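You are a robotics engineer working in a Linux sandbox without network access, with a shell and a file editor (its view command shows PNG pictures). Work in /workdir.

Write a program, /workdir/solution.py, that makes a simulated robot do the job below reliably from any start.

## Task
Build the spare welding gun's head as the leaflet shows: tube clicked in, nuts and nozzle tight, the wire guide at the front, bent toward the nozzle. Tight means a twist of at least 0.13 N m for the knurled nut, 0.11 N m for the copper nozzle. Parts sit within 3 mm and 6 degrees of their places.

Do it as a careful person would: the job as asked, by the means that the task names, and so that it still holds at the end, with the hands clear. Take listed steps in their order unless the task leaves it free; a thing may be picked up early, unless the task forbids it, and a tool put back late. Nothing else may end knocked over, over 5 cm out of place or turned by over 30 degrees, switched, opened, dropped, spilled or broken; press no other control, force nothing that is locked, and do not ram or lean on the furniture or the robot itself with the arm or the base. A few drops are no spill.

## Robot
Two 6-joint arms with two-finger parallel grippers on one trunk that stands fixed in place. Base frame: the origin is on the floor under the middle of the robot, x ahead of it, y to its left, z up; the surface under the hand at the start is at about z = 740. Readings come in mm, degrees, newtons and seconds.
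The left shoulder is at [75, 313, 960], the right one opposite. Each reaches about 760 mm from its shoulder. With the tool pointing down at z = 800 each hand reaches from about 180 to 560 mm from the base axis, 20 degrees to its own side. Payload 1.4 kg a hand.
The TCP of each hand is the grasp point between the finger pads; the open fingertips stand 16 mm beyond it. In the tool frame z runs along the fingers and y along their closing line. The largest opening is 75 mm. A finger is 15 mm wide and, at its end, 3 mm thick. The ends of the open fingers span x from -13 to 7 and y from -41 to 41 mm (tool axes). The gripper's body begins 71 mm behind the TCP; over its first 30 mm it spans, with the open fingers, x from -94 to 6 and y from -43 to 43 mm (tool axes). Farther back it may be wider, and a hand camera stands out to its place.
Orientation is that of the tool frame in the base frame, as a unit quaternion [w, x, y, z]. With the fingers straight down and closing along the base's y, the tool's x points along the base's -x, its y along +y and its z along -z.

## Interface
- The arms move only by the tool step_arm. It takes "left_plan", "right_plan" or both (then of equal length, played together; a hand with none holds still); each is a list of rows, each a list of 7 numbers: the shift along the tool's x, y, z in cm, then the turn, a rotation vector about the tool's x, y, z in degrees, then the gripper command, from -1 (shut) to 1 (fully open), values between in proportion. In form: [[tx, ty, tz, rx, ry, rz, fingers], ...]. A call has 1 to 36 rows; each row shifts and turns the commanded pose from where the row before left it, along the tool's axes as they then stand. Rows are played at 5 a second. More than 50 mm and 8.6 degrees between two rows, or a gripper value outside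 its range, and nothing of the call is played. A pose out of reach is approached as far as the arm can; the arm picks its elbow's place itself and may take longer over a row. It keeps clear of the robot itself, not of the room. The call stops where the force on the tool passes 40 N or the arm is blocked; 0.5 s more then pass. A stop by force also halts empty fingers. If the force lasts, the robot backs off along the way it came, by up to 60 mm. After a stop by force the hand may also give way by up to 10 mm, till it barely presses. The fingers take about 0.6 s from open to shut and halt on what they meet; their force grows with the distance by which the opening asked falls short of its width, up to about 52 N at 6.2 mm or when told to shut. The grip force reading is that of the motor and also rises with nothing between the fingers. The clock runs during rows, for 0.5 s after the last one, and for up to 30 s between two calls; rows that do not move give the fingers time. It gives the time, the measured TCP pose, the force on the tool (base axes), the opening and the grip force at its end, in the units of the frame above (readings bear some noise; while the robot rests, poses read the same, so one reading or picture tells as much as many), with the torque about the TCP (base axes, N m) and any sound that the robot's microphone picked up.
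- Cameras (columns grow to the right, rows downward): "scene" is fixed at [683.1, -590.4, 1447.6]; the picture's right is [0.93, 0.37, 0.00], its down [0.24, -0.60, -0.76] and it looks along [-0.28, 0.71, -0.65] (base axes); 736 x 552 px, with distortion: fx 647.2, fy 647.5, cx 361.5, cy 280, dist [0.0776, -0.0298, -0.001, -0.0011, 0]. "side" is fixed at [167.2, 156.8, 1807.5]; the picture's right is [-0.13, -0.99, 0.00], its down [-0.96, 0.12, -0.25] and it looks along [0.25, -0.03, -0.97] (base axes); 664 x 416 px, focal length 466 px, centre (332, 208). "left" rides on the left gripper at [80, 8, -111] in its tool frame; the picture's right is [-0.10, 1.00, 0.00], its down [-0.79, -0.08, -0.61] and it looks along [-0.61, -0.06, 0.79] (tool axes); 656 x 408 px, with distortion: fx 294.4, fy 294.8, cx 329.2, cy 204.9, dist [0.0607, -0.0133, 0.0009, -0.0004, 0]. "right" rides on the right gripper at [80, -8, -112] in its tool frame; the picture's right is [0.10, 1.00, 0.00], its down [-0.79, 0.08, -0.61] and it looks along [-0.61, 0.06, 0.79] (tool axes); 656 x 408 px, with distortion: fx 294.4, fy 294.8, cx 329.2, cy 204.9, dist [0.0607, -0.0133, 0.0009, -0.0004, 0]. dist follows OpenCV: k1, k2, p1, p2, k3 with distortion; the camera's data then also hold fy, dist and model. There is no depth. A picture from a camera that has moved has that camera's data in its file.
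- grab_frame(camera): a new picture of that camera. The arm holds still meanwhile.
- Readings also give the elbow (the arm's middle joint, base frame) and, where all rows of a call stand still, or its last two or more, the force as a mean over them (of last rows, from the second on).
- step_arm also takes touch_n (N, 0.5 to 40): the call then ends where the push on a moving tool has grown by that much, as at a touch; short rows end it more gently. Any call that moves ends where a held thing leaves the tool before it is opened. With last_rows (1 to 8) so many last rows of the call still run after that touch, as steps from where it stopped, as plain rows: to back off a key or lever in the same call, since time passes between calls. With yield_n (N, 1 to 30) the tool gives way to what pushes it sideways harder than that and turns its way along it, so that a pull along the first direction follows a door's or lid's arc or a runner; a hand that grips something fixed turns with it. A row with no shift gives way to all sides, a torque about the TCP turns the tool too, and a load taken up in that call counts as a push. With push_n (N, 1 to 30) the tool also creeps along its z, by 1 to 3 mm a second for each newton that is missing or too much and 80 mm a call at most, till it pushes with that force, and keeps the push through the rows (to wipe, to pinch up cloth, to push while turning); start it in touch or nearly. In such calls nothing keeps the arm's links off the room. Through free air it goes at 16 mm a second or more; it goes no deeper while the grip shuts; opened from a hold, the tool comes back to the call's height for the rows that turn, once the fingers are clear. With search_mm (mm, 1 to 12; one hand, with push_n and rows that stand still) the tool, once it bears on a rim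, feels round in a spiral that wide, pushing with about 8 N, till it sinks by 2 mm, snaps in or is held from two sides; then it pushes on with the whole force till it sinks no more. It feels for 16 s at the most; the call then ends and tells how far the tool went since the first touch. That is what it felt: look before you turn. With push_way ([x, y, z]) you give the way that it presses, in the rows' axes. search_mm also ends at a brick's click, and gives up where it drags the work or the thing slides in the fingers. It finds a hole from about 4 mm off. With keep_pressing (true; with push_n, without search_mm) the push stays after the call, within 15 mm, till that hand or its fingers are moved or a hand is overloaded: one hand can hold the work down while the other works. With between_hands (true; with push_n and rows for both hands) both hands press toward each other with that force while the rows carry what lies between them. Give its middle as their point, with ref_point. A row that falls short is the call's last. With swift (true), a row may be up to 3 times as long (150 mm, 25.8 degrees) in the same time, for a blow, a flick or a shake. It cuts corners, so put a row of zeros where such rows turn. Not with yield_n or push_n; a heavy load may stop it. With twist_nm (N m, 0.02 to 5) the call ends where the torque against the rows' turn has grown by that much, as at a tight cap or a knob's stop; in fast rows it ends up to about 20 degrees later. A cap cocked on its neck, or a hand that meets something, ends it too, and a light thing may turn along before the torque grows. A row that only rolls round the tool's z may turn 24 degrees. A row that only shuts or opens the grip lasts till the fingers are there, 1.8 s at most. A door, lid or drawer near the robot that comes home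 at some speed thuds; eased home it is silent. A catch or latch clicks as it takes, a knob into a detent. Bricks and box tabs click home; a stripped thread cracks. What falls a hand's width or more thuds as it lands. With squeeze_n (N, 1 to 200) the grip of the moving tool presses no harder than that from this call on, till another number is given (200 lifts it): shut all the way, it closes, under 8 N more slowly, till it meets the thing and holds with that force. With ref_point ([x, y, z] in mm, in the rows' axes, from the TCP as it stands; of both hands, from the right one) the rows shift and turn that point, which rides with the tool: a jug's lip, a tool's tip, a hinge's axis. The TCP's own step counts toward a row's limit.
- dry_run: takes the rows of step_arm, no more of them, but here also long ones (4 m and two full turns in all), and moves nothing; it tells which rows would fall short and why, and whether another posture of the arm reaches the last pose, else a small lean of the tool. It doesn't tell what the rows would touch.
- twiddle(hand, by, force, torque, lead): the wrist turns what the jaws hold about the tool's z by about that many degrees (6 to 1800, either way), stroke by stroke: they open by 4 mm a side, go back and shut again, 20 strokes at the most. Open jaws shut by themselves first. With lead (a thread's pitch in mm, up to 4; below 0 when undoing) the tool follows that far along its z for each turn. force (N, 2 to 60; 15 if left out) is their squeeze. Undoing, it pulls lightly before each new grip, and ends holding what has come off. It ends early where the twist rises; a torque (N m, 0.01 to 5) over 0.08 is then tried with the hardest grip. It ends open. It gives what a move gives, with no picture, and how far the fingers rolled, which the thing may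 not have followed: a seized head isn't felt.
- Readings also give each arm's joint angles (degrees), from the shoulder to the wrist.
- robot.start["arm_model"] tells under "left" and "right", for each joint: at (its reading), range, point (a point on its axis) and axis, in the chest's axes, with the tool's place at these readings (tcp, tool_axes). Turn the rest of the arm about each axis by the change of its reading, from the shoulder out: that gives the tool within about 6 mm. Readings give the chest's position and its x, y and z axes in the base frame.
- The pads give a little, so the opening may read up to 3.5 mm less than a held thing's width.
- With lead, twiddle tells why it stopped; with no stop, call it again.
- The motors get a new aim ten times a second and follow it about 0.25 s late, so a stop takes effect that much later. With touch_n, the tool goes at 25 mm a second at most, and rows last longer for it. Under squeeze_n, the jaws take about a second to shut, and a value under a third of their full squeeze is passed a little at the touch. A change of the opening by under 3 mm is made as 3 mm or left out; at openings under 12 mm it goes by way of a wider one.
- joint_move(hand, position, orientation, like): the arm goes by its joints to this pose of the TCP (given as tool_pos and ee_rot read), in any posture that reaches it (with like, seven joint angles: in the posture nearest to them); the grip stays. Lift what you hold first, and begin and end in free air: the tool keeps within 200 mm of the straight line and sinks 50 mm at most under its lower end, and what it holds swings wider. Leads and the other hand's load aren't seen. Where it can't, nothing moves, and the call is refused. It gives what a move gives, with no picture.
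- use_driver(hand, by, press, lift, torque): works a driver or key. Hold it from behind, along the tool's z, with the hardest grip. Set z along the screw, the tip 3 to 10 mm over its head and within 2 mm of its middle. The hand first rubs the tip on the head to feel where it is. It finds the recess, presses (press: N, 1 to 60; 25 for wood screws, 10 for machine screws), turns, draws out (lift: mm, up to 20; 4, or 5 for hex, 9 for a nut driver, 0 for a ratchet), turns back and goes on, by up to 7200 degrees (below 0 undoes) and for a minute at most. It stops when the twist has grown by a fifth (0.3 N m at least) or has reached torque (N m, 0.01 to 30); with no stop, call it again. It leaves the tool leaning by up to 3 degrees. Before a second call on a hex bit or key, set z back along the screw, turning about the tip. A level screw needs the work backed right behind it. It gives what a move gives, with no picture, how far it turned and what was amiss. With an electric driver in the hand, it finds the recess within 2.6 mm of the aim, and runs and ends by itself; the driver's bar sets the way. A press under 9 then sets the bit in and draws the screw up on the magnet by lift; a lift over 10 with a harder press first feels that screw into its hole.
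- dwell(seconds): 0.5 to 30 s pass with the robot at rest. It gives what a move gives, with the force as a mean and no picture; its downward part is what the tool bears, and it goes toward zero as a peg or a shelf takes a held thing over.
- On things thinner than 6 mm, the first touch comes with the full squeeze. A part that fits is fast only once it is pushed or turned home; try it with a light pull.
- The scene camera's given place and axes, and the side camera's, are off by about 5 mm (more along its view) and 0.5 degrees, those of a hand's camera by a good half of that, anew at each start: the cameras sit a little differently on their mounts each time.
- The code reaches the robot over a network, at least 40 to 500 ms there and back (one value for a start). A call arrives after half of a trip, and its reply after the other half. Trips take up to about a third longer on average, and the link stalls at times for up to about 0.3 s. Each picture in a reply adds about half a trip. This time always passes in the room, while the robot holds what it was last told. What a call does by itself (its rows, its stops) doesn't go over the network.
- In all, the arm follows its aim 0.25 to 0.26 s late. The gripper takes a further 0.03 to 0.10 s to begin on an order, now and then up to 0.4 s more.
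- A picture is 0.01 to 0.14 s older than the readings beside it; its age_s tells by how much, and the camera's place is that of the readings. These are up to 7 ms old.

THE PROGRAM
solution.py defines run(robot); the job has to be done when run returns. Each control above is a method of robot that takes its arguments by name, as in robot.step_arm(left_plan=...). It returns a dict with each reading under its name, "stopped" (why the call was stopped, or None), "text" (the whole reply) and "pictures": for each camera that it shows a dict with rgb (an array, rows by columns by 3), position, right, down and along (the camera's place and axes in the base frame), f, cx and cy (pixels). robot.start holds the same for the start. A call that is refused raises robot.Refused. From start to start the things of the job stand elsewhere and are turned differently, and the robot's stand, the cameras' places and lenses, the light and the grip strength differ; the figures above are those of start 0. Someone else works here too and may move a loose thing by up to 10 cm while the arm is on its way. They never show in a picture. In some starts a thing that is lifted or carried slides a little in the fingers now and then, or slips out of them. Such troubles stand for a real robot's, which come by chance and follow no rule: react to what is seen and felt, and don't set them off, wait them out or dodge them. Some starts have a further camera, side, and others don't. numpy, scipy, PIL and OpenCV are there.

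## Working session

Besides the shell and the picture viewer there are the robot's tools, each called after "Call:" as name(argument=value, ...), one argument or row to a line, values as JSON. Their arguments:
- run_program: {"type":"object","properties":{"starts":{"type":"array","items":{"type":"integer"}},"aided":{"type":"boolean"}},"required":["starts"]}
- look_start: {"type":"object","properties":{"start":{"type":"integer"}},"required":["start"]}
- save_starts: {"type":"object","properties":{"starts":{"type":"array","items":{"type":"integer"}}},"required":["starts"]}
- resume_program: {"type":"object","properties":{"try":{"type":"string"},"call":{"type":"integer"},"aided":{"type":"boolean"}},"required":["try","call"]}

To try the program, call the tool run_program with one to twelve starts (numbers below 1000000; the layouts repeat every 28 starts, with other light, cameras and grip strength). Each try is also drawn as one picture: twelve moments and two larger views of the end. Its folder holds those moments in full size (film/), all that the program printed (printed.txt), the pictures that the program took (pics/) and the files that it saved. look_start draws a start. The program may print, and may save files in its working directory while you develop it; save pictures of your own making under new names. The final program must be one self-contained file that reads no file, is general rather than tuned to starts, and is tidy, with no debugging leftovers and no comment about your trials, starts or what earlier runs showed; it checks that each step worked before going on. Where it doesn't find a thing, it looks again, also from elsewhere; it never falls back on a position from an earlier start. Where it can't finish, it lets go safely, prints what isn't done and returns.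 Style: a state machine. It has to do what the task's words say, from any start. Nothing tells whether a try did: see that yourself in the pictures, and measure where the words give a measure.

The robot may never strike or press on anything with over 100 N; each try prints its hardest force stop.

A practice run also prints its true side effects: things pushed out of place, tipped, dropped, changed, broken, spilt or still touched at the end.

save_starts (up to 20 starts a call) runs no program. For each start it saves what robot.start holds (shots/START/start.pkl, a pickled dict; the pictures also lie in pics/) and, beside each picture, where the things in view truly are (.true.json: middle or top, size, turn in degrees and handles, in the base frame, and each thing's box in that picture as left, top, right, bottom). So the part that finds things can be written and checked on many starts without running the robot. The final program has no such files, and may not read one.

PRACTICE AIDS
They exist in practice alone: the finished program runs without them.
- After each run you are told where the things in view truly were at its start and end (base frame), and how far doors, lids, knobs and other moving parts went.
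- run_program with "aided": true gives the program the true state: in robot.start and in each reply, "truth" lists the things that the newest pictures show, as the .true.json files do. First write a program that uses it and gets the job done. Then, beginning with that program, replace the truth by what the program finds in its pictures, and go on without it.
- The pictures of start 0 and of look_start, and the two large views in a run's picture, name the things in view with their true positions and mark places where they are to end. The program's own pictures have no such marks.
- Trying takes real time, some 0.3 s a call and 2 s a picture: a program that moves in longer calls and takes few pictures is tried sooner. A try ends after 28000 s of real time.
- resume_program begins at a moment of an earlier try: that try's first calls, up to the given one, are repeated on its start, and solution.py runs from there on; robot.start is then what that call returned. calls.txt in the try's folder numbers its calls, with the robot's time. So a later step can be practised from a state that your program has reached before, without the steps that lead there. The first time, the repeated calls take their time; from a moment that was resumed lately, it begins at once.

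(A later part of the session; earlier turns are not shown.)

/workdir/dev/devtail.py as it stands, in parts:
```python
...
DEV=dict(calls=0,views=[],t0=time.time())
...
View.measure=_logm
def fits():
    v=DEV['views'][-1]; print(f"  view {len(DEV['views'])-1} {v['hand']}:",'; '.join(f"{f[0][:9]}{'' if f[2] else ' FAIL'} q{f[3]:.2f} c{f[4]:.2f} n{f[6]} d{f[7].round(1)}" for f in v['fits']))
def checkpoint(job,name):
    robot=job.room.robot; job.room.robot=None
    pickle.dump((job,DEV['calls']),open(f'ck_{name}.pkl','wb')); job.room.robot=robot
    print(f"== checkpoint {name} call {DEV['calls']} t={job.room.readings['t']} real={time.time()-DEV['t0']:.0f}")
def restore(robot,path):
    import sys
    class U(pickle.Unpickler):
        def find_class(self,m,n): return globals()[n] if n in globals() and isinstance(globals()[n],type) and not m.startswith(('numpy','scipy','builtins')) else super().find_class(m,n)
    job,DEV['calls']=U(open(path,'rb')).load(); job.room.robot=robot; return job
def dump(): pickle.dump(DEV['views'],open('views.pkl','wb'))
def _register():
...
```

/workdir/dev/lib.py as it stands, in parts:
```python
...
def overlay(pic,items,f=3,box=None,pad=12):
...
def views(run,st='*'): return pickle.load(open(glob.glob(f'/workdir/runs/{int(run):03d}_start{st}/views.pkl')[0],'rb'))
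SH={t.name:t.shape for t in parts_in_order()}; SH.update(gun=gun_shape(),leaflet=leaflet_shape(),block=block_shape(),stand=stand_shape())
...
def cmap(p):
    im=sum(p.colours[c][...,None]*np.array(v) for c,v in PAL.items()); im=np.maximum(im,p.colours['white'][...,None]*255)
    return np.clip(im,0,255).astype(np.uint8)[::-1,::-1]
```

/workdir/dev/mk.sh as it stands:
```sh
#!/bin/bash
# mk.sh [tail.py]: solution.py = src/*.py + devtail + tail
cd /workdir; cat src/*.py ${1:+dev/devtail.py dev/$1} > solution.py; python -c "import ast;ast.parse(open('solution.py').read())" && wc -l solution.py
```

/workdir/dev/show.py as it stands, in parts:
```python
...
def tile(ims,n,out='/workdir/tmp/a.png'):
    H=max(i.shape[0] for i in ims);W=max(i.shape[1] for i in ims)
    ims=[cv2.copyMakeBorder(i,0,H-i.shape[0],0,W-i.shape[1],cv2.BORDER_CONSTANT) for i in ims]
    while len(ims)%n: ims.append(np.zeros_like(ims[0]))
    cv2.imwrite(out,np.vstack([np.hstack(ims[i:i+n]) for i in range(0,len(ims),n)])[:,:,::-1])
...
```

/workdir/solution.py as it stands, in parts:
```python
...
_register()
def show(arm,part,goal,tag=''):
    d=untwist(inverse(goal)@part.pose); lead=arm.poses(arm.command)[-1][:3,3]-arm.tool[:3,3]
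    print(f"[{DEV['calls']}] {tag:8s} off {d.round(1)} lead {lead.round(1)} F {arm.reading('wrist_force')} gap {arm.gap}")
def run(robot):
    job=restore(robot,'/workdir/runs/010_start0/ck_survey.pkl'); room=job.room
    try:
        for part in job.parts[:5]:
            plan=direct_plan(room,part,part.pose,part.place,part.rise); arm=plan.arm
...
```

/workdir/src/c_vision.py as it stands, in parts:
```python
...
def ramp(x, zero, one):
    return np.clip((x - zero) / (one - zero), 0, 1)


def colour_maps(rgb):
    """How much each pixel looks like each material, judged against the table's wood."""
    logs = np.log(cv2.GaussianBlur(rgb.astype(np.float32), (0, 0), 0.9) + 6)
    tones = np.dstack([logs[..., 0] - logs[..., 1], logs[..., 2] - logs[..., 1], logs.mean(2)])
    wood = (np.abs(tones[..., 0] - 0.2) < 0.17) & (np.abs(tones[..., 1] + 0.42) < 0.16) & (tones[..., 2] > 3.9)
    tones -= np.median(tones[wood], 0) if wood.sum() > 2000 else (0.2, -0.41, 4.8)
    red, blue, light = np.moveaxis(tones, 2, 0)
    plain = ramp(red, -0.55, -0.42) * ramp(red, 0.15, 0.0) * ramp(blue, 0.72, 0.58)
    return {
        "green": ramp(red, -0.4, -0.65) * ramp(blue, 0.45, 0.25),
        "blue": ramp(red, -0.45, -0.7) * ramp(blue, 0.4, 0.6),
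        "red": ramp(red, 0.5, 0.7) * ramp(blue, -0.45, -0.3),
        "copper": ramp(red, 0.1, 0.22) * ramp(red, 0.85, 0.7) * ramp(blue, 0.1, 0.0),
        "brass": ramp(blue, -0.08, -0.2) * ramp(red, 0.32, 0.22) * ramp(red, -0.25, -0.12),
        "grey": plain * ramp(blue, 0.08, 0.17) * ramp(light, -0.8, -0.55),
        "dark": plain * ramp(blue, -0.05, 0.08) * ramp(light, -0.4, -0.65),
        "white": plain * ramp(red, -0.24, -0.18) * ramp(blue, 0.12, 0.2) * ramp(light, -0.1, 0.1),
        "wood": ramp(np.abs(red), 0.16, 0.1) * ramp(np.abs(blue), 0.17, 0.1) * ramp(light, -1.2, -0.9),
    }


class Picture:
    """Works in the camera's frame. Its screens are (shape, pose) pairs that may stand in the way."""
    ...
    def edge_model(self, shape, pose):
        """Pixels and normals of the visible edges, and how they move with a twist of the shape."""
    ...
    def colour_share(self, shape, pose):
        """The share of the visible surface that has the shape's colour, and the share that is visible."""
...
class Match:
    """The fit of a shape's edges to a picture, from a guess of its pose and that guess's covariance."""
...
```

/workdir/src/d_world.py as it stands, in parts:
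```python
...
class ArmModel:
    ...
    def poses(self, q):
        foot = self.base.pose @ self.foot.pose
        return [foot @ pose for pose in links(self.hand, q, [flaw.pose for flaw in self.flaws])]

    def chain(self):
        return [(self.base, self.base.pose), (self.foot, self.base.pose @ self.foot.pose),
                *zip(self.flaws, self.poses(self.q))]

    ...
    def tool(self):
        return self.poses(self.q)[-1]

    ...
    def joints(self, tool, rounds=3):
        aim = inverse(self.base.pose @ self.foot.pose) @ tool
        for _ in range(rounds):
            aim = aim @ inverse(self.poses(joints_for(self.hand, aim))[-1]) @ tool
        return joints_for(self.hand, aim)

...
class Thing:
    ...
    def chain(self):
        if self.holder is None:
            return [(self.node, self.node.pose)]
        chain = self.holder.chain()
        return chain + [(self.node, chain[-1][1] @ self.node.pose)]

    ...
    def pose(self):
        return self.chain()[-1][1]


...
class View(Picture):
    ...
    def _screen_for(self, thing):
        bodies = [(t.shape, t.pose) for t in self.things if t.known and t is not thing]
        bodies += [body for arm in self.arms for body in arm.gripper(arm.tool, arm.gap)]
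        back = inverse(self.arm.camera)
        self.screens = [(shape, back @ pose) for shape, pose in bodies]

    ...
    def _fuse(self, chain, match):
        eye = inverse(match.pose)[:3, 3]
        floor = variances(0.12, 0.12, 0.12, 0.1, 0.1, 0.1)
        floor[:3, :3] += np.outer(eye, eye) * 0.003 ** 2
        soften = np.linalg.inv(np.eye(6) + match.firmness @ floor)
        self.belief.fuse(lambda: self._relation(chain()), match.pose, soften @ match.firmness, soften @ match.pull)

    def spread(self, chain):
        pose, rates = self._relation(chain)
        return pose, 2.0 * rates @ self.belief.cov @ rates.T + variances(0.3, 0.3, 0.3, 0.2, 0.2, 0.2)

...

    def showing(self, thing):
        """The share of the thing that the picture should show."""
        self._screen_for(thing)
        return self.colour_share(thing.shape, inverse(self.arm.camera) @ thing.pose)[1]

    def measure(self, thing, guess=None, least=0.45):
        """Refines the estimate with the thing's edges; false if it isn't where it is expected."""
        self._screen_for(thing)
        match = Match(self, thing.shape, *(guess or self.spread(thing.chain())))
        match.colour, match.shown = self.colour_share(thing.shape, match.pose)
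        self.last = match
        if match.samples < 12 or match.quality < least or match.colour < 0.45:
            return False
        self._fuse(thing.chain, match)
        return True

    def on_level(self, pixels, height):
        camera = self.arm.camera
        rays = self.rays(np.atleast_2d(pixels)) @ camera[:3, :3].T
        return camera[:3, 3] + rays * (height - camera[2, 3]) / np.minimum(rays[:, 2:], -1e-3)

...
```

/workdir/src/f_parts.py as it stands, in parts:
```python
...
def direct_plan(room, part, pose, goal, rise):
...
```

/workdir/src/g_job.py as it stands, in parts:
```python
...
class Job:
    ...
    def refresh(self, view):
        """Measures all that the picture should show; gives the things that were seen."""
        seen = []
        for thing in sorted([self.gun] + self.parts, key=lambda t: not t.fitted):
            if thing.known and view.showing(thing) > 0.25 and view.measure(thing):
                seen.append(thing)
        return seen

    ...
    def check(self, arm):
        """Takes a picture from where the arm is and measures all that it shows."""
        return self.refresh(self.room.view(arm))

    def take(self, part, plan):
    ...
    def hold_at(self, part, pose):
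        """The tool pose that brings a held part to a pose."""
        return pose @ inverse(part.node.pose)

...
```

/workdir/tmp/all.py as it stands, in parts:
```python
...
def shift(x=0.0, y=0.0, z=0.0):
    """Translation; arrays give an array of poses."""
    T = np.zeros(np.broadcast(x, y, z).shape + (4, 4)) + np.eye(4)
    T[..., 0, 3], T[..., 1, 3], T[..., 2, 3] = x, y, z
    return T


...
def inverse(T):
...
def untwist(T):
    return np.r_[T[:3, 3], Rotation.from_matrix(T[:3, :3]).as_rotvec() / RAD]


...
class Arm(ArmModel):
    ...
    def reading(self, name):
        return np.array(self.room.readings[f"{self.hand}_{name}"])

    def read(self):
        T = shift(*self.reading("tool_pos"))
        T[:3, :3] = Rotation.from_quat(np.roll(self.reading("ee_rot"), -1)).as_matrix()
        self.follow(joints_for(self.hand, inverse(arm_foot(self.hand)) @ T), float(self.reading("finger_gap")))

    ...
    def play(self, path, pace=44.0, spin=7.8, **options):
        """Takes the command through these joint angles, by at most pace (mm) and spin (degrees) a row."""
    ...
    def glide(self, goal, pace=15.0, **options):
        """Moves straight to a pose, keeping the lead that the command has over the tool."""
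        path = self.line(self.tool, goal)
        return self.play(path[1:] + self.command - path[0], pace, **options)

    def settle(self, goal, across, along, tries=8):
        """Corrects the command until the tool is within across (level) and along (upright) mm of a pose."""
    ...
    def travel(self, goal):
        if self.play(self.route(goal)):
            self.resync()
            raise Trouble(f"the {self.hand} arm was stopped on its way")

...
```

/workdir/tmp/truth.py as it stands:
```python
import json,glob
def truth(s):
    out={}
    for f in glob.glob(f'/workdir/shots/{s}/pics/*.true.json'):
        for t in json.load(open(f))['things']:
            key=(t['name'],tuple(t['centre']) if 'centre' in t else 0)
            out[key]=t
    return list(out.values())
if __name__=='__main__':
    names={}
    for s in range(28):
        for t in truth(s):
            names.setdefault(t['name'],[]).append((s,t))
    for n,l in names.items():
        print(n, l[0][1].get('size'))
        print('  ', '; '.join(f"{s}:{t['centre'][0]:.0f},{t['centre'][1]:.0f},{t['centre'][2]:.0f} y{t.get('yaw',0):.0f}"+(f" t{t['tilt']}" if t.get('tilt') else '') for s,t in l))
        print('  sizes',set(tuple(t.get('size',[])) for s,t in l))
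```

Call:
resume_program(
  try="010_start0",
  call=27,
)

```text
start 0: the program ran to its end; ended at 298 s after 180 calls; force stops 0; side effects: none; picture: runs/011_start0/film.png
truly, at the start (base frame, mm): collimator lens middle [354.0, 302.0, 746.0], turned 110.0 degrees; focus lens middle [538.0, 261.0, 746.0], turned 149.0 degrees; seal frame middle [503.0, 400.0, 744.0], turned 180.0 degrees; cover glass middle [614.0, 359.0, 746.0], turned 39.0 degrees; front plate middle [368.0, 173.0, 752.0], turned -41.0 degrees; guide arm middle [563.0, 161.0, 746.0], turned 60.0 degrees; wire guide middle [561.0, -182.0, 800.0], turned -90.0 degrees; knurled nut middle [448.0, 187.0, 750.0], turned -75.0 degrees; knurled nut middle [378.0, 87.0, 750.0], turned 177.0 degrees; scale tube middle [483.0, -182.0, 783.0], turned -90.0 degrees; copper nozzle middle [397.0, -244.0, 749.0], turned 171.0 degrees; blue work t-shirt middle [496.0, -558.0, 777.0], its own corners (two of the hem, then the upper outer ends) [[398.0, -598.0, 742.0], [491.0, -525.0, 743.0], [405.0, -445.0, 741.0], [448.0, -615.0, 741.0]], the middle of its top edge [603.0, -456.0, 742.0], 14% lying open
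truly, at the end (base frame, mm): collimator lens middle [498.0, 68.0, 828.0], turned 90.0 degrees; focus lens middle [498.0, 68.0, 840.0], turned 90.0 degrees; seal frame middle [498.0, 68.0, 850.0], turned 90.0 degrees; cover glass middle [581.0, 70.0, 746.0], turned -94.0 degrees; front plate middle [645.0, 103.0, 752.0], turned -111.0 degrees; guide arm middle [563.0, 161.0, 746.0], turned 60.0 degrees; wire guide middle [561.0, -182.0, 800.0], turned -90.0 degrees; knurled nut middle [448.0, 187.0, 750.0], turned -75.0 degrees; knurled nut middle [378.0, 87.0, 750.0], turned 177.0 degrees; scale tube middle [483.0, -182.0, 783.0], turned -90.0 degrees; copper nozzle middle [397.0, -244.0, 749.0], turned 171.0 degrees; gun leaflet middle [785.0, 16.0, 873.0], turned -83.0 degrees; blue work t-shirt middle [496.0, -558.0, 777.0], its own corners (two of the hem, then the upper outer ends) [[398.0, -598.0, 742.0], [491.0, -525.0, 743.0], [405.0, -445.0, 741.0], [448.0, -615.0, 741.0]], the middle of its top edge [603.0, -456.0, 742.0], 14% lying open
  off [ 0.7  1.2  5.8  0.4 -0.2 -0.1] lead [ -2.2  -8.5 -13.7] F [-1.6 -0.2  2.7] gap 39.4
False
[190] settled  off [ 1.1  1.   4.9  0.2 -0.2  0. ] lead [ -7.8 -16.  -29.5] F [1.4 0.  8.9] gap 39.4
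[191] down     off [ 1.1  1.2  4.7  0.5 -0.3  0.1] lead [ -7.9 -16.3 -32.2] F [1.1 0.4 9. ] gap 39.4
[192] down     off [ 1.4  1.3  4.7  0.6 -0.4  0.1] lead [ -8.3 -16.7 -35.3] F [ 2.9 -0.3 11.6] gap 39.4
[193] down     off [ 1.4  1.3  4.5  1.  -0.5 -0.1] lead [ -8.3 -16.8 -37.9] F [ 1.3 -0.1 11.2] gap 39.4
[194] down     off [ 1.6  1.4  3.9  1.  -0.7 -0.1] lead [ -8.5 -17.2 -40.3] F [ 0.2  0.2 12.8] gap 39.4
[195] down     off [ 1.7  1.5  3.7  1.4 -0.9 -0. ] lead [ -8.6 -17.4 -43.1] F [ 0.5  1.3 12.3] gap 39.4
t: 288.4
left_tool_pos: [502.2, 72.3, 917.0]
left_ee_rot: [0.225, 0.704, 0.649, -0.18]
left_wrist_force: [0.3, -1.3, 5.1]
left_mean force: [-0.72, 0.45, 6.79]
left_moment: [0.06, -0.07, 0.06]
left_finger_gap: 39.4
left_finger_force: 30.1
left_joint angles: [21.8, 40.7, 0.0, 65.2, 58.0, 60.1, -68.5]

[196] search   off [-1.1 -0.2  4.9  0.5 -0.8 -1.6] lead [ -5.8 -16.4 -44.3] F [ 0.3 -1.3  5.1] gap 39.4
[198] glide    off [ 1.3  1.1 26.   1.1 -1.4  0.1] lead [ -1.5  -0.7 -23.5] F [-0.3  1.   7.9] gap 39.4
[199] down     off [ 2.   1.3 25.7  1.3 -1.4  0.1] lead [ -2.2  -0.9 -25.2] F [-0.1  2.5 12.7] gap 39.4
[200] down     off [ 2.8  8.8 26.4  3.  -1.6  0.2] lead [ -2.9  -7.9 -27.8] F [2.5 0.1 7.6] gap 39.4
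   [201] !! heard: thud
[201] down     off [ 2.9 21.  13.3  5.3 -1.1  0.4] lead [ -3.2 -19.6 -16.8] F [ 2.4 -0.1  0.8] gap 39.4
[202] down     off [ 2.4 21.2  3.4  4.8 -0.9  0.2] lead [ -2.8 -20.   -8.9] F [ 3.2 -0.2  1.2] gap 39.4
[203] down     off [ 2.3 21.5  1.6  4.9 -0.8  0.2] lead [ -2.7 -20.3  -9.2] F [ 3.5 -0.3  0.1] gap 39.4
  view 23 left: seal fram q0.69 c0.96 n44 d[ 0.7 -1.   0.8]; cover gla FAIL q0.39 c0.00 n77 d[0. 0. 0.]; front pla FAIL q0.71 c0.44 n73 d[0. 0. 0.]; knurled n FAIL q0.82 c0.27 n61 d[0. 0. 0.]
[204] seen     off [ 1.7 22.2  0.9  5.  -0.9  0.2] lead [ -2.8 -20.4  -9.2] F [ 3.5 -0.3  0.1] gap 39.4
[205] open     off [ 1.7 22.2  0.9  5.  -0.9  0.2] lead [ 1.7 -5.8 -3.5] F [-0.3  0.2 -0.3] gap 53.4
  view 24 left: seal fram q0.79 c0.97 n56 d[-1.1  1.7 -0.1]; cover gla FAIL q0.30 c0.00 n125 d[0. 0. 0.]; knurled n FAIL q0.87 c0.19 n44 d[0. 0. 0.]; copper no q0.60 c0.81 n47 d[0.2 0.6 0.2]
[207] left     off [ 1.7 22.2  0.9  5.  -0.9  0.2] lead [-1.3  1.2  5.4] F [-0.2  0.1 -1.3] gap 53.4
== checkpoint front call 207 t=297.9 real=487
```

```bash
cd /workdir; head -135 runs/011_start0/printed.txt | cut -c1-330 | grep -v '^left_\|^t:'
```

```text
  view 0 left: gun q0.74 c0.64 n122 d[ 2.9 -3.3  2. ]; collimato q0.88 c0.86 n133 d[ 0.1  0.5 -0.6]; focus len FAIL q0.80 c0.28 n139 d[0. 0. 0.]; seal fram q0.87 c0.99 n50 d[ 0.4  0.2 -0.1]; front pla q0.77 c0.68 n158 d[-0. -0. -0.]; knurled n q0.68 c0.54 n83 d[ 0.   0.2 -0.2]; knurled n q0.78 c0.68 n73 d[ 0.  -0.   0.1]
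collimator lens gap 39.0 30.5 off [0.76 0.   0.24 0.   0.07 0.  ]
[39] arrive   off [-2.  -1.3 14.5 -0.  -0.1  0.1] lead [ 2.1  1.1 -0.5] F [-0.8  1.   0.3] gap 39.0
  view 1 left: collimato q0.85 c0.88 n119 d[-0.7 -0.4 -0.3]
[40] seen     off [-2.7 -1.7 14.1 -0.6 -0.2  0.2] lead [ 2.1  1.1 -0.5] F [-0.8  1.   0.3] gap 39.0
  off [ 1.59 -0.21  0.2   0.41 -0.1  -0.35]
[41] glide    off [ 0.7  0.1  5.2 -0.4  0.  -0.1] lead [ 1.5  0.9 -1.7] F [ 2.4 -1.4  0.1] gap 39.0
True
[41] settled  off [ 0.7  0.1  5.2 -0.4  0.  -0.1] lead [ 1.5  0.9 -1.7] F [ 2.4 -1.4  0.1] gap 39.0
  view 2 left: collimato q0.85 c0.88 n119 d[ 0. -0. -0.]
[42] seen     off [ 0.7  0.   5.2 -0.4  0.  -0.1] lead [ 1.5  0.9 -1.7] F [ 2.4 -1.4  0.1] gap 39.0
True
[45] settled  off [-0.3 -0.   1.1 -0.1  0.2 -0.1] lead [0.5 2.  8. ] F [ 0.4 -0.4 -1.1] gap 39.0
[46] down     off [-0.2  0.8  1.7  0.3  0.2  0. ] lead [0.4 1.3 4.3] F [ 1.6 -0.4 -0.3] gap 39.0
[47] down     off [ 0.   0.4  0.6  0.3  0.1 -0.1] lead [0.2 1.7 2.4] F [ 2.2 -1.1  1. ] gap 39.0
[48] down     off [ 0.3 -0.  -3.1  0.2  0.1 -0.1] lead [-0.1  2.1  3.2] F [0.6 0.4 0. ] gap 39.0
[49] down     off [ 0.5  0.1 -5.4  0.2  0.1 -0.1] lead [-0.3  2.   2.5] F [ 0.6 -0.6  0.2] gap 39.0
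[50] down     off [ 0.4  0.  -7.8  0.3 -0.  -0.1] lead [-0.1  2.1  1.9] F [ 1.8 -1.4 -0.2] gap 39.0
[51] glide    off [ 1.5  0.2 51.1  2.  -1.9  0.1] lead [ -0.9   2.8 -44.9] F [-3.9  4.6 16.3] gap 39.7
[52] down     off [ 1.6  0.2 50.4  1.8 -2.3  0.1] lead [ -0.9   2.5 -46. ] F [-3.1  4.5 15.4] gap 39.0
[53] down     off [ 1.6  0.2 50.1  2.  -2.3  0.2] lead [ -1.    2.3 -47.7] F [-3.2  4.8 15.2] gap 39.0
[54] down     off [ 1.6  0.2 49.9  2.  -2.3  0.2] lead [ -1.1   2.1 -49.5] F [-2.3  6.4 16.5] gap 39.0
[55] down     off [ 1.8 -0.7 37.3  1.4 -2.   0.1] lead [ -1.5   2.6 -38.9] F [-2.3  0.   3.1] gap 39.4
[56] down     off [ 1.3 -0.5  1.3  0.1 -0.8  0.2] lead [-1.5  1.8 -5.1] F [-0.2  0.9  3.3] gap 39.0
  view 3 left: collimato q0.70 c0.92 n87 d[-0.2 -0.   0.1]; knurled n FAIL q0.84 c0.30 n80 d[0. 0. 0.]
[57] seen     off [ 1.1 -0.5  1.4  0.2 -1.   0.2] lead [-1.5  1.8 -5.1] F [-0.2  0.9  3.3] gap 39.0
[58] open     off [ 1.1 -0.5  1.4  0.2 -1.   0.2] lead [-1.6 -0.4 -5. ] F [ 4.1 -1.   1.2] gap 54.1
  view 4 left: gun FAIL q0.83 c0.21 n139 d[0. 0. 0.]; collimato q0.88 c0.88 n108 d[-2.6  1.2 -0.1]; knurled n FAIL q0.81 c0.31 n80 d[0. 0. 0.]; copper no q0.62 c0.79 n38 d[1.5 2.4 3. ]; wire guid q0.77 c0.89 n20 d[ 0.8 -1.  -0. ]
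[60] left     off [-1.3 -0.3  0.5  0.2  0.2  0.4] lead [-1.2  1.8  4.5] F [-1.4  0.2 -0.8] gap 54.1
== checkpoint collimator call 60 t=84.2 real=98
  view 5 left: gun q0.78 c0.57 n277 d[-0.7  1.  -0.1]; collimato q0.73 c0.68 n59 d[ 0.4  0.3 -0.4]; focus len q0.88 c0.72 n133 d[-1.1 -0.   0.2]; cover gla q0.84 c0.79 n154 d[-0.1 -0.1  0.2]; knurled n q0.80 c0.68 n86 d[-0.1 -0.  -0.1]; guide arm q0.78 c0.76 n40 d[-0.  -0.  -0.1]
focus lens gap 39.4 30.4 off [ 1.21  0.   -0.23  0.   -0.26  0.  ]
[68] arrive   off [-3.1 -0.6 15.7  0.1  0.2  0.2] lead [ 2.9  1.1 -1.6] F [-3.1  1.5 -2. ] gap 39.4
  view 6 left: collimato q0.85 c0.88 n85 d[ 1.6 -0.9  0.6]; focus len q0.87 c0.64 n121 d[ 1.9 -0.4  0.3]
[69] seen     off [-2.3 -0.2 15.3 -0.3  0.3  0.2] lead [ 2.9  1.1 -1.6] F [-3.1  1.5 -2. ] gap 39.4
  off [-0.58 -0.26  0.49  0.46 -0.31 -0.14]
[70] glide    off [ 0.8  0.4  3.4 -0.4  0.2  0.1] lead [ 2.1  0.6 -1. ] F [ 0.9  0.4 -0.2] gap 39.4
True
[73] settled  off [ 0.4 -0.5  3.1  0.1 -0.1 -0.1] lead [0.7 0.1 5.7] F [ 2.5 -0.3  0.4] gap 39.4
  view 7 left: collimato q0.87 c0.87 n94 d[0.2 0.  0.3]; focus len q0.87 c0.63 n121 d[ 0.1 -0.  -0. ]
[74] seen     off [ 0.3 -0.6  2.8  0.1 -0.1 -0.1] lead [0.7 0.1 5.7] F [ 2.5 -0.3  0.4] gap 39.4
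True
[77] settled  off [-0.2 -0.3  4.7  0.1 -0.1  0. ] lead [0.5 2.  3.9] F [-0.9  1.1 -1.5] gap 39.4
[78] down     off [ 0.3  1.4  4.9  0.4 -0.3  0. ] lead [0.1 0.4 0.7] F [ 0.9 -0.2 -0.5] gap 39.4
[79] down     off [ 0.2  0.9  2.3  0.4 -0.3  0. ] lead [0.2 0.9 0.4] F [ 0.9  0.1 -0.8] gap 39.4
[80] down     off [ 0.2  1.4 -0.6  0.4 -0.3  0. ] lead [0.2 0.4 0.2] F [0.7 0.8 0.2] gap 39.4
[81] down     off [ 0.3  1.6 -0.7  0.5 -0.3  0.1] lead [ 0.2  0.3 -2.6] F [ 3.  -2.9  3.4] gap 39.4
[82] down     off [ 0.4  1.4 -1.   0.6 -0.3  0.1] lead [-0.   0.5 -5.3] F [0.6 0.1 3.4] gap 39.4
   [83] stopped: stopped in row 2 (left hand): it sank and bears again, or is held from two sides; the commanded pose is now the measured one
lef
[83] search   off [-0.1  0.3 -9.4  0.4 -0.3  0. ] lead [0.6 1.4 3.1] F [-1.1  0.4  0.5] gap 39.4
[85] glide    off [ 1.6 -0.3 41.6  1.4 -1.8 -0. ] lead [ -1.1   0.8 -37.3] F [-6.1  3.7 11.4] gap 39.4
[86] down     off [ 1.5 -0.  41.6  1.6 -1.8  0.2] lead [ -1.1   0.5 -39.3] F [-2.6  2.  14. ] gap 39.4
[87] down     off [ 1.6 -0.2 41.4  1.4 -1.8 -0. ] lead [ -1.3   0.4 -41.1] F [-2.7  2.7 13.3] gap 39.4
[88] down     off [ 1.7 -0.1 41.4  1.7 -2.   0.1] lead [ -1.4   0.2 -43. ] F [-2.   2.3 15.8] gap 39.4
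[89] down     off [ 1.7 -0.1 41.3  1.7 -2.   0.1] lead [ -1.5  -0.  -44.8] F [-1.2  2.5 15.9] gap 39.4
[90] down     off [ 2.  -0.  41.5  1.6 -2.1  0.1] lead [ -1.8  -0.3 -47. ] F [-1.8  2.7 16.3] gap 39.4
  view 8 left: collimato q0.86 c0.86 n87 d[-0.2 -0.3 -2.1]; focus len q0.86 c0.59 n121 d[-0.1 -0.  -0.1]
[91] seen     off [ 2.2  0.2 43.5  1.7 -1.5  0.2] lead [ -1.7  -0.2 -47. ] F [-1.8  2.7 16.3] gap 39.4
[92] open     off [ 2.2  0.2 43.5  1.7 -1.5  0.2] lead [ 0.2  0.5 -5.3] F [1.3 0.1 0.9] gap 54.4
  view 9 left: collimato q0.87 c0.86 n110 d[-0.5  1.   1.2]; focus len FAIL q0.85 c0.35 n132 d[0. 0. 0.]; knurled n FAIL q0.82 c0.32 n78 d[0. 0. 0.]; copper no q0.69 c0.66 n19 d[0.3 0.2 0.5]
[94] left     off [ 2.2  0.2 43.5  1.7 -1.5  0.2] lead [-1.3  1.4  4.7] F [-2.9  0.4 -0.8] gap 54.4
== checkpoint focus call 94 t=123.8 real=155
  view 10 left: seal fram q0.81 c0.94 n131 d[-0.7  0.7 -0. ]; cover gla q0.80 c0.55 n107 d[ 0.2 -0.2 -0.1]; guide arm q0.77 c0.65 n163 d[-0.   0.  -0.4]
seal frame gap 39.0 30.4 off [ 0.96  0.   -0.3   0.   -0.01  0.  ]
[106] arrive   off [-1.7  1.  16.5  0.2  0.   0.2] lead [ 1.9 -0.8 -2.5] F [-7.8  3.3 -3.7] gap 39.0
  view 11 left: collimato q0.86 c0.96 n56 d[ 0.8 -0.3 -0.1]; seal fram q0.70 c0.91 n117 d[ 0.6 -0.2  0.2]; knurled n FAIL q0.87 c0.23 n42 d[0. 0. 0.]; scale tub FAIL q0.70 c0.32 n64 d[0. 0. 0.]
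[107] seen     off [-1.8  1.  16.8 -0.3  0.   0.7] lead [ 1.9 -0.7 -2.5] F [-7.8  3.3 -3.7] gap 39.0
  off [ 0.35 -0.14 -0.24  0.27 -0.02 -0.59]
[108] glide    off [ 0.1  0.2  3.7 -0.2  0.1  0.1] lead [ 1.8 -1.1 -2.3] F [ 8.  -2.5  3.6] gap 39.0
True
[108] settled  off [ 0.1  0.2  3.7 -0.2  0.1  0.1] lead [ 1.8 -1.1 -2.3] F [ 8.  -2.5  3.6] gap 39.0
  view 12 left: collimato q0.85 c0.91 n61 d[0.6 0.3 0.4]; seal fram q0.67 c0.91 n117 d[ 0. -0.  0.]; knurled n FAIL q0.82 c0.30 n63 d[0. 0. 0.]; scale tub FAIL q0.79 c0.23 n74 d[0. 0. 0.]
[109] seen     off [-0.4 -0.1  3.4 -0.3 -0.1  0.1] lead [ 1.8 -1.1 -2.3] F [ 8.  -2.5  3.6] gap 39.0
True
[109] settled  off [-0.4 -0.1  3.4 -0.3 -0.1  0.1] lead [ 1.8 -1.1 -2.3] F [ 8.  -2.5  3.6] gap 39.0
[110] down     off [-0.3 -0.2  2.6 -0.3 -0.1  0.1] lead [ 1.7 -1.  -4.5] F [ 5.1 -1.6  5.8] gap 39.0
[111] down     off [-0.3 -0.3  2.5 -0.1 -0.2  0.2] lead [ 1.7 -0.9 -7.4] F [ 2.6 -0.6  4.5] gap 39.0
[112] down     off [-0.2 -0.2  2.4  0.1 -0.4  0.2] lead [  1.7  -1.  -10.3] F [ 4.2 -0.9  6.6] gap 39.0
[113] down     off [-0.2 -0.2  2.2  0.3 -0.5  0.2] lead [  1.6  -1.  -13. ] F [ 4.2 -1.6  7.4] gap 39.0
[114] down     off [-0.1 -0.3  1.9  0.6 -0.6  0.1] lead [  1.6  -1.  -15.7] F [ 3.8 -1.4  8.9] gap 39.0
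   [115] stopped: stopped in row 2 (left hand): it sank and bears again, or is held from two sides; the commanded pose is now the measured one
lef
[115] search   off [ -1.7   0.  -40.2   1.8  -2.9  -0.6] lead [ 4.2 -1.  26.8] F [-0.8  0.2  0.6] gap 39.0
[117] glide    off [-0.5 -0.9  4.3  0.  -0.5  0. ] lead [ 0.6  1.2 -0.2] F [-4.   2.3 -0.6] gap 39.0
[118] down     off [-0.3 -0.8  4.2 -0.1 -0.6 -0.1] lead [ 0.3  1.1 -2.1] F [-2.   0.8 -0.1] gap 39.0
[119] down     off [-0.3 -0.8  3.  -0.1 -0.5 -0. ] lead [ 0.4  1.1 -2.9] F [-1.   0.3 -0.5] gap 39.0
[120] down     off [-0.2 -0.6  1.2 -0.1 -0.5 -0. ] lead [ 0.2  0.9 -3.1] F [ 0.9 -0.7  0.8] gap 39.0
[121] down     off [-0.4 -0.7  0.1 -0.1 -0.6 -0.1] lead [ 0.4  0.9 -4. ] F [ 1.7 -0.7  1.8] gap 39.0
[122] down     off [-0.5 -0.6 -0.2  0.  -0.5  0. ] lead [ 0.5  0.8 -5.7] F [ 0.2 -0.1  2.5] gap 39.0
  view 13 left: focus len FAIL q0.30 c0.00 n110 d[0. 0. 0.]; seal fram q0.65 c0.97 n54 d[-0.1 -0.   0.2]; knurled n FAIL q0.84 c0.30 n79 d[0. 0. 0.]
[123] seen     off [-0.6 -0.6 -0.  -0.1 -0.4  0. ] lead [ 0.5  0.8 -5.7] F [ 0.2 -0.1  2.5] gap 39.0
[124] open     off [-0.6 -0.6 -0.  -0.1 -0.4  0. ] lead [ 0.6  0.4 -4.6] F [0.2 0.3 1. ] gap 53.8
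  view 14 left: focus len FAIL q0.32 c0.01 n126 d[0. 0. 0.]; seal fram q0.64 c0.99 n51 d[-1.2  0.9  0.4]; knurled n FAIL q0.83 c0.30 n77 d[0. 0. 0.]; scale tub FAIL q0.69 c0.30 n64 d[0. 0. 0.]; copper no q0.65 c0.78 n49 d[1.  1.7 1. ]
[126] left     off [-1.8 -0.4 -0.  -0.4  0.   0.1] lead [-0.9  1.5  4.6] F [-1.2  0.8 -1.7] gap 53.8
== checkpoint seal call 126 t=175.5 real=233
  view 15 left: cover gla q0.84 c0.76 n133 d[-2.3  1.   1.1]
cover glass gap 39.4 30.6 off [ 0.91  0.   -0.03  0.    0.05  0.  ]
[140] arrive   off [-2.1 -0.8 13.2 -0.4  0.4  0.5] lead [2.4 0.9 1. ] F [-3.9  1.8 -2.5] gap 39.4
  view 16 left: seal fram q0.72 c0.99 n44 d[ 1.5 -0.   0.2]; cover gla q0.88 c0.75 n119 d[ 1.2 -0.3  0.2]; knurled n FAIL q0.86 c0.24 n42 d[0. 0. 0.]; scale tub FAIL q0.80 c0.34 n64 d[0. 0. 0.]
[141] seen     off [-1.9 -1.1 13.1 -0.9  0.5  0.9] lead [2.4 0.9 1. ] F [-3.9  1.8 -2.5] gap 39.4
  off [-0.33 -0.16  0.15  0.3   0.13 -0.52]
[142] glide    off [-0.  -0.9 -1.4 -0.6  0.3  0.1] lead [2.5 1.6 6.4] F [ 8.  -3.2  0.5] gap 39.4
True
[144] settled  off [-0.4  0.7  3.9  0.   0.  -0.2] lead [1.9 0.8 6.6] F [-2.2  0.8 -1.5] gap 39.4
  view 17 left: seal fram q0.64 c0.98 n49 d[-0.7  0.8 -0.3]; cover gla q0.88 c0.76 n119 d[ 0.1 -0.  -0. ]; knurled n FAIL q0.84 c0.26 n56 d[0. 0. 0.]; scale tub FAIL q0.72 c0.28 n68 d[0. 0. 0.]
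[145] seen     off [ 0.1  0.   4.1 -0.  -0.  -0.1] lead [1.9 0.8 6.6] F [-2.2  0.8 -1.5] gap 39.4
True
[145] settled  off [ 0.1  0.   4.1 -0.  -0.  -0.1] lead [1.9 0.8 6.6] F [-2.2  0.8 -1.5] gap 39.4
[146] down     off [ 1.2  0.   1.8 -0.1 -0.1 -0.2] lead [0.9 0.8 5.9] F [ 4.1 -2.5  1.6] gap 39.4
[147] down     off [ 1.2  0.4  0.2  0.2 -0.2 -0.2] lead [0.9 0.6 4.5] F [ 7.  -2.1  1.9] gap 39.4
[148] down     off [ 1.2  0.4 -0.3  0.2 -0.2 -0.2] lead [0.9 0.6 2. ] F [ 3.  -0.9  1.4] gap 39.4
[149] down     off [ 0.9  0.6 -0.2  0.3 -0.2 -0.2] lead [ 1.2  0.4 -1.1] F [ 4.6 -2.5  4. ] gap 39.4
[150] down     off [ 0.9  0.7 -0.3  0.7 -0.5 -0.2] lead [ 1.3  0.5 -4. ] F [ 2.6 -0.8  3.5] gap 39.4
```

```bash
cd /workdir/dev; python - <<'EOF'
from lib import *
V=views(11)
ims=[]
for i in (0,1,4,11):
    p=Picture(V[i]['data']); ims+=[overlay(p,[(SH[f[0]],f[1]) for f in V[i]['fits'] if f[0]!='gun'],1,box=(0,0,656,300)),cmap(p)[108:]]
tile(ims,2)
EOF
```

```text
(no output)
```

View /workdir/tmp/a.png

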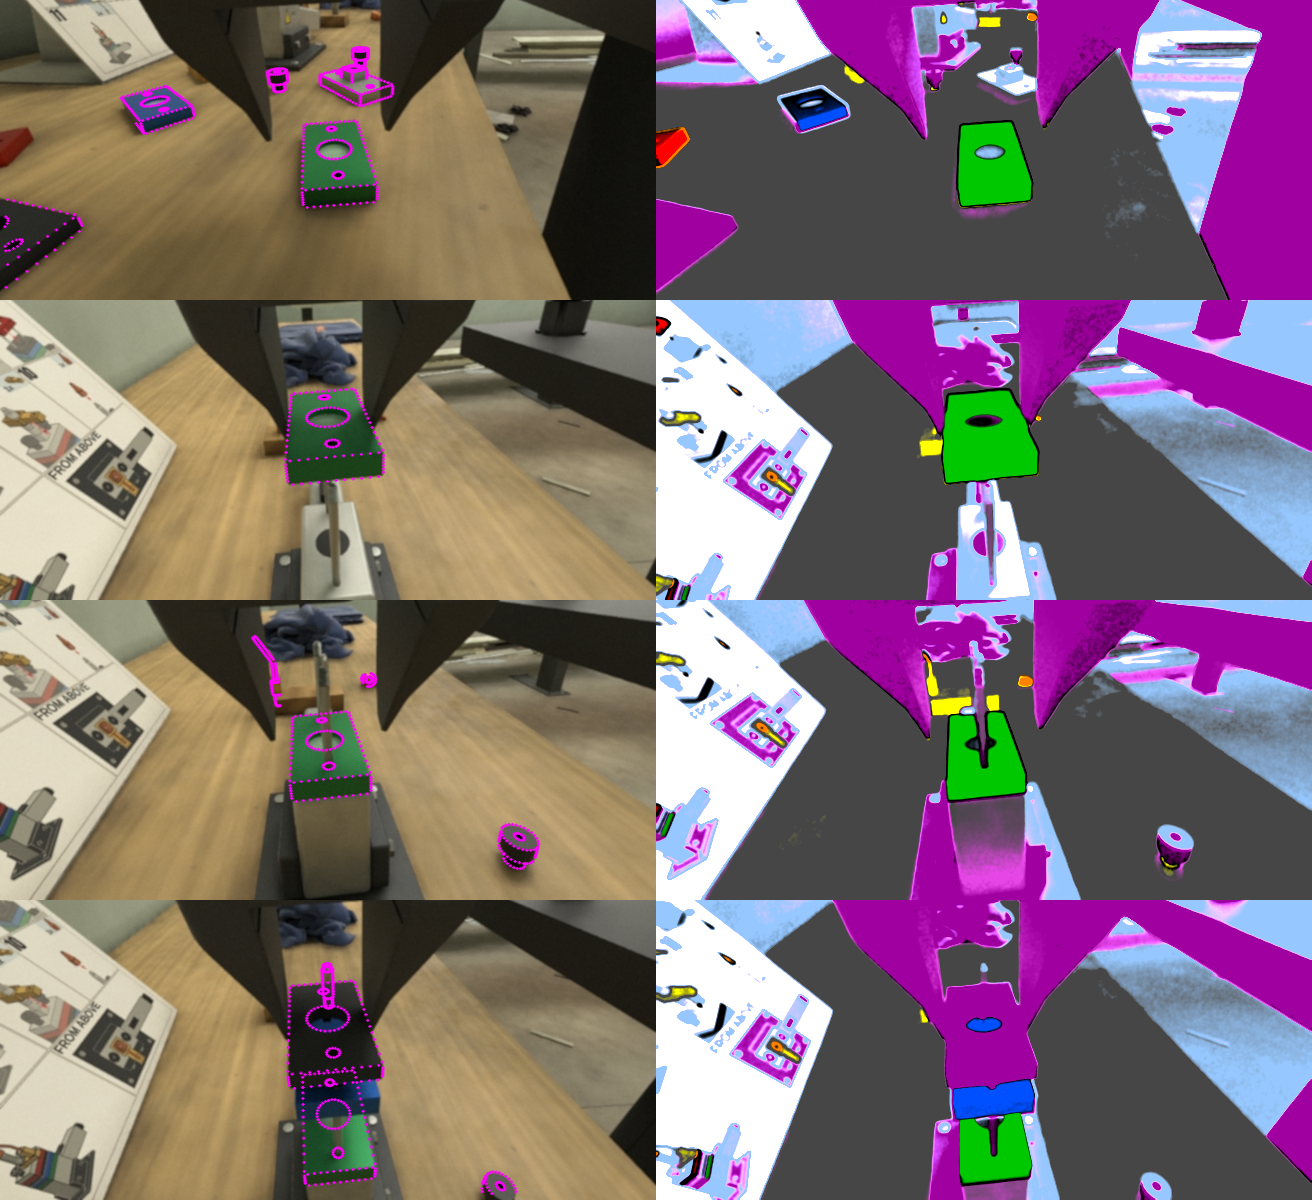

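```bash
cd /workdir; tail -n +136 runs/011_start0/printed.txt | cut -c1-250 | grep -v '^left_\|^t:' | head -36
```

```text
[151] search   off [ 3.1  1.4 -1.4  4.6 -2.4 -0.2] lead [-0.2  1.3 -2.5] F [ 2.  -0.3  7.5] gap 39.4
[153] glide    off [ 2.9  2.1 30.4  2.  -1.4 -0. ] lead [ -1.3  -2.3 -27.4] F [-4.8  2.9  6.3] gap 39.4
[154] down     off [ 3.1  2.1 30.2  2.  -1.4 -0. ] lead [ -1.6  -2.4 -29.2] F [-3.9  1.8  8.5] gap 39.4
[155] down     off [ 3.   2.4 30.5  2.2 -1.5  0. ] lead [ -1.5  -2.8 -31.5] F [ 3.7 -1.3 10.2] gap 39.4
[156] down     off [ 3.2  2.4 30.   2.2 -1.5  0. ] lead [ -1.8  -2.9 -33. ] F [ 0.9 -0.7 12.5] gap 39.4
[157] down     off [ 3.1  2.5 30.   2.2 -1.5  0. ] lead [ -1.8  -3.1 -35. ] F [ 2.2 -0.1 13.2] gap 39.4
[158] down     off [ 3.3  2.4 29.9  2.3 -1.5  0. ] lead [ -2.   -3.2 -36.9] F [ 1.1 -0.3 13. ] gap 39.4
  view 18 left: seal fram q0.71 c0.97 n47 d[ 0.8 -0.4 -1.5]; cover gla q0.85 c0.75 n107 d[-0.1 -0.   0. ]; knurled n FAIL q0.84 c0.25 n59 d[0. 0. 0.]; scale tub FAIL q0.69 c0.32 n66 d[0. 0. 0.]
[159] seen     off [ 2.8  2.8 30.9  2.3 -1.   0. ] lead [ -2.   -3.2 -36.9] F [ 1.1 -0.3 13. ] gap 39.4
[160] open     off [ 2.8  2.8 30.9  2.3 -1.   0. ] lead [ 0.2  0.4 -3.5] F [ 0.6 -0.2  0.7] gap 54.4
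  view 19 left: seal fram q0.57 c0.82 n50 d[-0.4  0.7  0. ]; cover gla FAIL q0.42 c0.24 n133 d[0. 0. 0.]; knurled n FAIL q0.84 c0.30 n75 d[0. 0. 0.]; scale tub FAIL q0.65 c0.39 n58 d[0. 0. 0.]; copper no q0.62 c0.81 n53 d[0.8 2.5 0.4]
[162] left     off [ 2.8  2.8 30.9  2.3 -1.   0. ] lead [-1.1  1.5  4.7] F [-1.   0.2 -0.8] gap 54.4
== checkpoint cover call 162 t=234.5 real=315
  view 20 left: gun q0.76 c0.77 n158 d[-1.   0.2 -0.1]; front pla q0.69 c0.82 n153 d[0.3 0.1 0.1]; knurled n q0.76 c0.67 n61 d[-0.  -0.1 -0. ]; guide arm q0.77 c0.73 n83 d[-0.1 -0.1 -0. ]; copper no q0.51 c0.89 n77 d[-0.   0.3 -2.2]
front plate gap 39.4 29.9 off [-0.18  0.   -0.08  0.   -0.08  0.  ]
[171] arrive   off [-3.5 -1.5 12.  -0.4  0.8  0.4] lead [3.2 1.4 1.9] F [-6.4  3.8 -3.9] gap 39.4
  view 21 left: seal fram q0.68 c0.81 n47 d[ 1.7 -0.4  0.2]; front pla q0.84 c0.66 n134 d[ 0.1 -0.2  0.1]
[172] seen     off [-4.7 -1.5 11.8 -1.   1.   0.3] lead [3.2 1.4 1.9] F [-6.4  3.8 -3.9] gap 39.4
  off [-0.35 -0.04 -0.13  0.52  0.05 -0.2 ]
[173] glide    off [ 0.8  1.9  6.6  0.4 -0.2  0. ] lead [ 2.6 -0.5 -0.6] F [ 2.7 -1.   1.9] gap 39.4
False
[181] settled  off [ 0.7  0.9  5.3  0.4 -0.2 -0.1] lead [ -2.2  -8.6 -13.6] F [-1.6 -0.2  2.7] gap 39.4
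  view 22 left: seal fram q0.62 c0.84 n51 d[ 0.1 -0.3 -0.8]; front pla q0.84 c0.65 n134 d[ 0. -0.  0.]
[182] seen     off [ 0.7  1.2  5.8  0.4 -0.2 -0.1] lead [ -2.2  -8.5 -13.7] F [-1.6 -0.2  2.7] gap 39.4
False
[190] settled  off [ 1.1  1.   4.9  0.2 -0.2  0. ] lead [ -7.8 -16.  -29.5] F [1.4 0.  8.9] gap 39.4
[191] down     off [ 1.1  1.2  4.7  0.5 -0.3  0.1] lead [ -7.9 -16.3 -32.2] F [1.1 0.4 9. ] gap 39.4
[192] down     off [ 1.4  1.3  4.7  0.6 -0.4  0.1] lead [ -8.3 -16.7 -35.3] F [ 2.9 -0.3 11.6] gap 39.4
[193] down     off [ 1.4  1.3  4.5  1.  -0.5 -0.1] lead [ -8.3 -16.8 -37.9] F [ 1.3 -0.1 11.2] gap 39.4
[194] down     off [ 1.6  1.4  3.9  1.  -0.7 -0.1] lead [ -8.5 -17.2 -40.3] F [ 0.2  0.2 12.8] gap 39.4
[195] down     off [ 1.7  1.5  3.7  1.4 -0.9 -0. ] lead [ -8.6 -17.4 -43.1] F [ 0.5  1.3 12.3] gap 39.4

[196] search   off [-1.1 -0.2  4.9  0.5 -0.8 -1.6] lead [ -5.8 -16.4 -44.3] F [ 0.3 -1.3  5.1] gap 39.4
[198] glide    off [ 1.3  1.1 26.   1.1 -1.4  0.1] lead [ -1.5  -0.7 -23.5] F [-0.3  1.   7.9] gap 39.4
[199] down     off [ 2.   1.3 25.7  1.3 -1.4  0.1] lead [ -2.2  -0.9 -25.2] F [-0.1  2.5 12.7] gap 39.4
[200] down     off [ 2.8  8.8 26.4  3.  -1.6  0.2] lead [ -2.9  -7.9 -27.8] F [2.5 0.1 7.6] gap 39.4
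```

```bash
cd /workdir; python - <<'EOF'
p='src/c_vision.py'; s=open(p).read()
s=s.replace('"blue": ramp(red, -0.45, -0.7) * ramp(blue, 0.4, 0.6),','"blue": ramp(red, -0.35, -0.55) * ramp(blue, 0.4, 0.6),')
s=s.replace('ramp(blue, -0.05, 0.08) * ramp(light, -0.4, -0.65)','ramp(blue, -0.05, 0.08) * ramp(light, -0.25, -0.55)')
open(p,'w').write(s)
p='src/d_world.py'; s=open(p).read()
a=s.index('    def showing('); b=s.index('    def on_level(')
s=s[:a]+'''    def showing(self, thing):
        """How many of the thing's edge samples the picture should show."""
        self._screen_for(thing)
        return len(self.edge_model(thing.shape, inverse(self.arm.camera) @ thing.pose)[0])

    def measure(self, thing, guess=None, least=0.55):
        """Refines the estimate with the thing's edges; false if it isn't where it is expected."""
        self._screen_for(thing)
        match = Match(self, thing.shape, *(guess or self.spread(thing.chain())))
        match.colour, match.shown = self.colour_share(thing.shape, match.pose)
        self.last = match
        if match.samples < 15 or match.quality < least or match.colour < min(0.45, 2 * (0.8 - match.quality)):
            return False
        self._fuse(thing.chain, match)
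        return True

'''+s[b:]
open(p,'w').write(s)
p='src/g_job.py'; s=open(p).read()
s=s.replace("view.showing(thing) > 0.25","view.showing(thing) >= 25")
open(p,'w').write(s)
p='dev/devtail.py'; s=open(p).read()
s=s.replace("def dump(): pickle.dump(DEV['views'],open('views.pkl','wb'))","def dump(): pickle.dump(DEV['views'],open('views.pkl','wb')); pickle.dump(LOG,open('log.pkl','wb'))")
s+='''
LOG=[]
def show(arm,part,goal,tag=''):
    d=untwist(inverse(goal)@part.pose); L=arm.poses(arm.command)[-1]; lead=L[:3,3]-arm.tool[:3,3]
    LOG.append(dict(tag=tag,hand=arm.hand,cmd=arm.command,q=arm.q,F=arm.reading('wrist_force'),M=arm.reading('moment'),off=d))
    print(f"[{DEV['calls']}] {tag:7s} off {d.round(1)} lead {lead.round(1)} F {arm.reading('wrist_force')}")
'''
s=s.replace("""for f in v['fits']))""","""for f in v['fits'] if names is None or f[0] in names))""").replace("def fits():","def fits(names=None):")
open(p,'w').write(s)
EOF
cat > dev/x3.py <<'EOF'
def run(robot):
    job=restore(robot,'/workdir/runs/010_start0/ck_survey.pkl'); room=job.room
    try:
        part=job.parts[0]
        plan=direct_plan(room,part,part.pose,part.place,part.rise); arm=plan.arm
        job.take(part,plan); top=shift(z=plan.rise)@plan.goal
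        arm.travel(arm.joints(job.hold_at(part,shift(z=14)@top))); job.check(arm); fits(); checkpoint(job,'held')
        def at(z,dx=0,dy=0): return job.hold_at(part,shift(dx,dy,z)@top)
        def nudge(goal,gain=.9): arm.play([arm.command+gain*(arm.joints(goal)-arm.q)],8)
        for trial,(dx,dy) in enumerate([(0,0),(0,0),(1.2,0),(0,-1.2),(-2,1)]):
            print('trial',dx,dy)
            arm.glide(at(14)); arm.glide(at(6,dx,dy),6); arm.settle(at(5,dx,dy),0.7,2.5,4); job.check(arm); fits(['gun',part.name]); arm.settle(at(4,dx,dy),0.6,3,3); show(arm,part,top,'set')
            arm.glide(at(-8,dx,dy),3); show(arm,part,top,'land')
            for r in (2,3.5):
                if part.pose[2,3]>top[2,3]-2:
                    a=np.linspace(0,4*np.pi,25)[1:]; rr=r*np.minimum(1,np.minimum(a,a[-1]-a)/2); T=arm.poses(arm.command)[-1]
                    arm.play(arm.joints(shift(rr*np.cos(a),rr*np.sin(a),0)@T),2.5); show(arm,part,top,'wiggle')
            if part.pose[2,3]<top[2,3]-2 and trial<3:
                for k in range(8):
                    z=part.pose[2,3]-top[2,3]; lead=arm.poses(arm.command)[-1][2,3]-arm.tool[2,3]
                    if z<-64: break
                    nudge(at(max(z-(9 if lead>-12 else 2),-69))); show(arm,part,top,'down')
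                if z<-64 and trial==1:
                    for k in range(4): arm.glide(shift(z=-10)@arm.tool); show(arm,part,top,'press')
                    for d in ((8,0),(-16,0),(8,8),(0,-16),(0,8)): arm.glide(shift(*d)@arm.tool); show(arm,part,top,'side')
                    arm.glide(shift(z=40)@arm.tool); show(arm,part,top,'relax')
                job.check(arm); fits(['gun',part.name]); show(arm,part,top,'seen')
                for k in range(9):
                    z=part.pose[2,3]-top[2,3]
                    if z>0: break
                    nudge(at(z+14))
                show(arm,part,top,'up')
    finally: dump()
EOF
dev/mk.sh x3.py
```

```text
1412 solution.py
```

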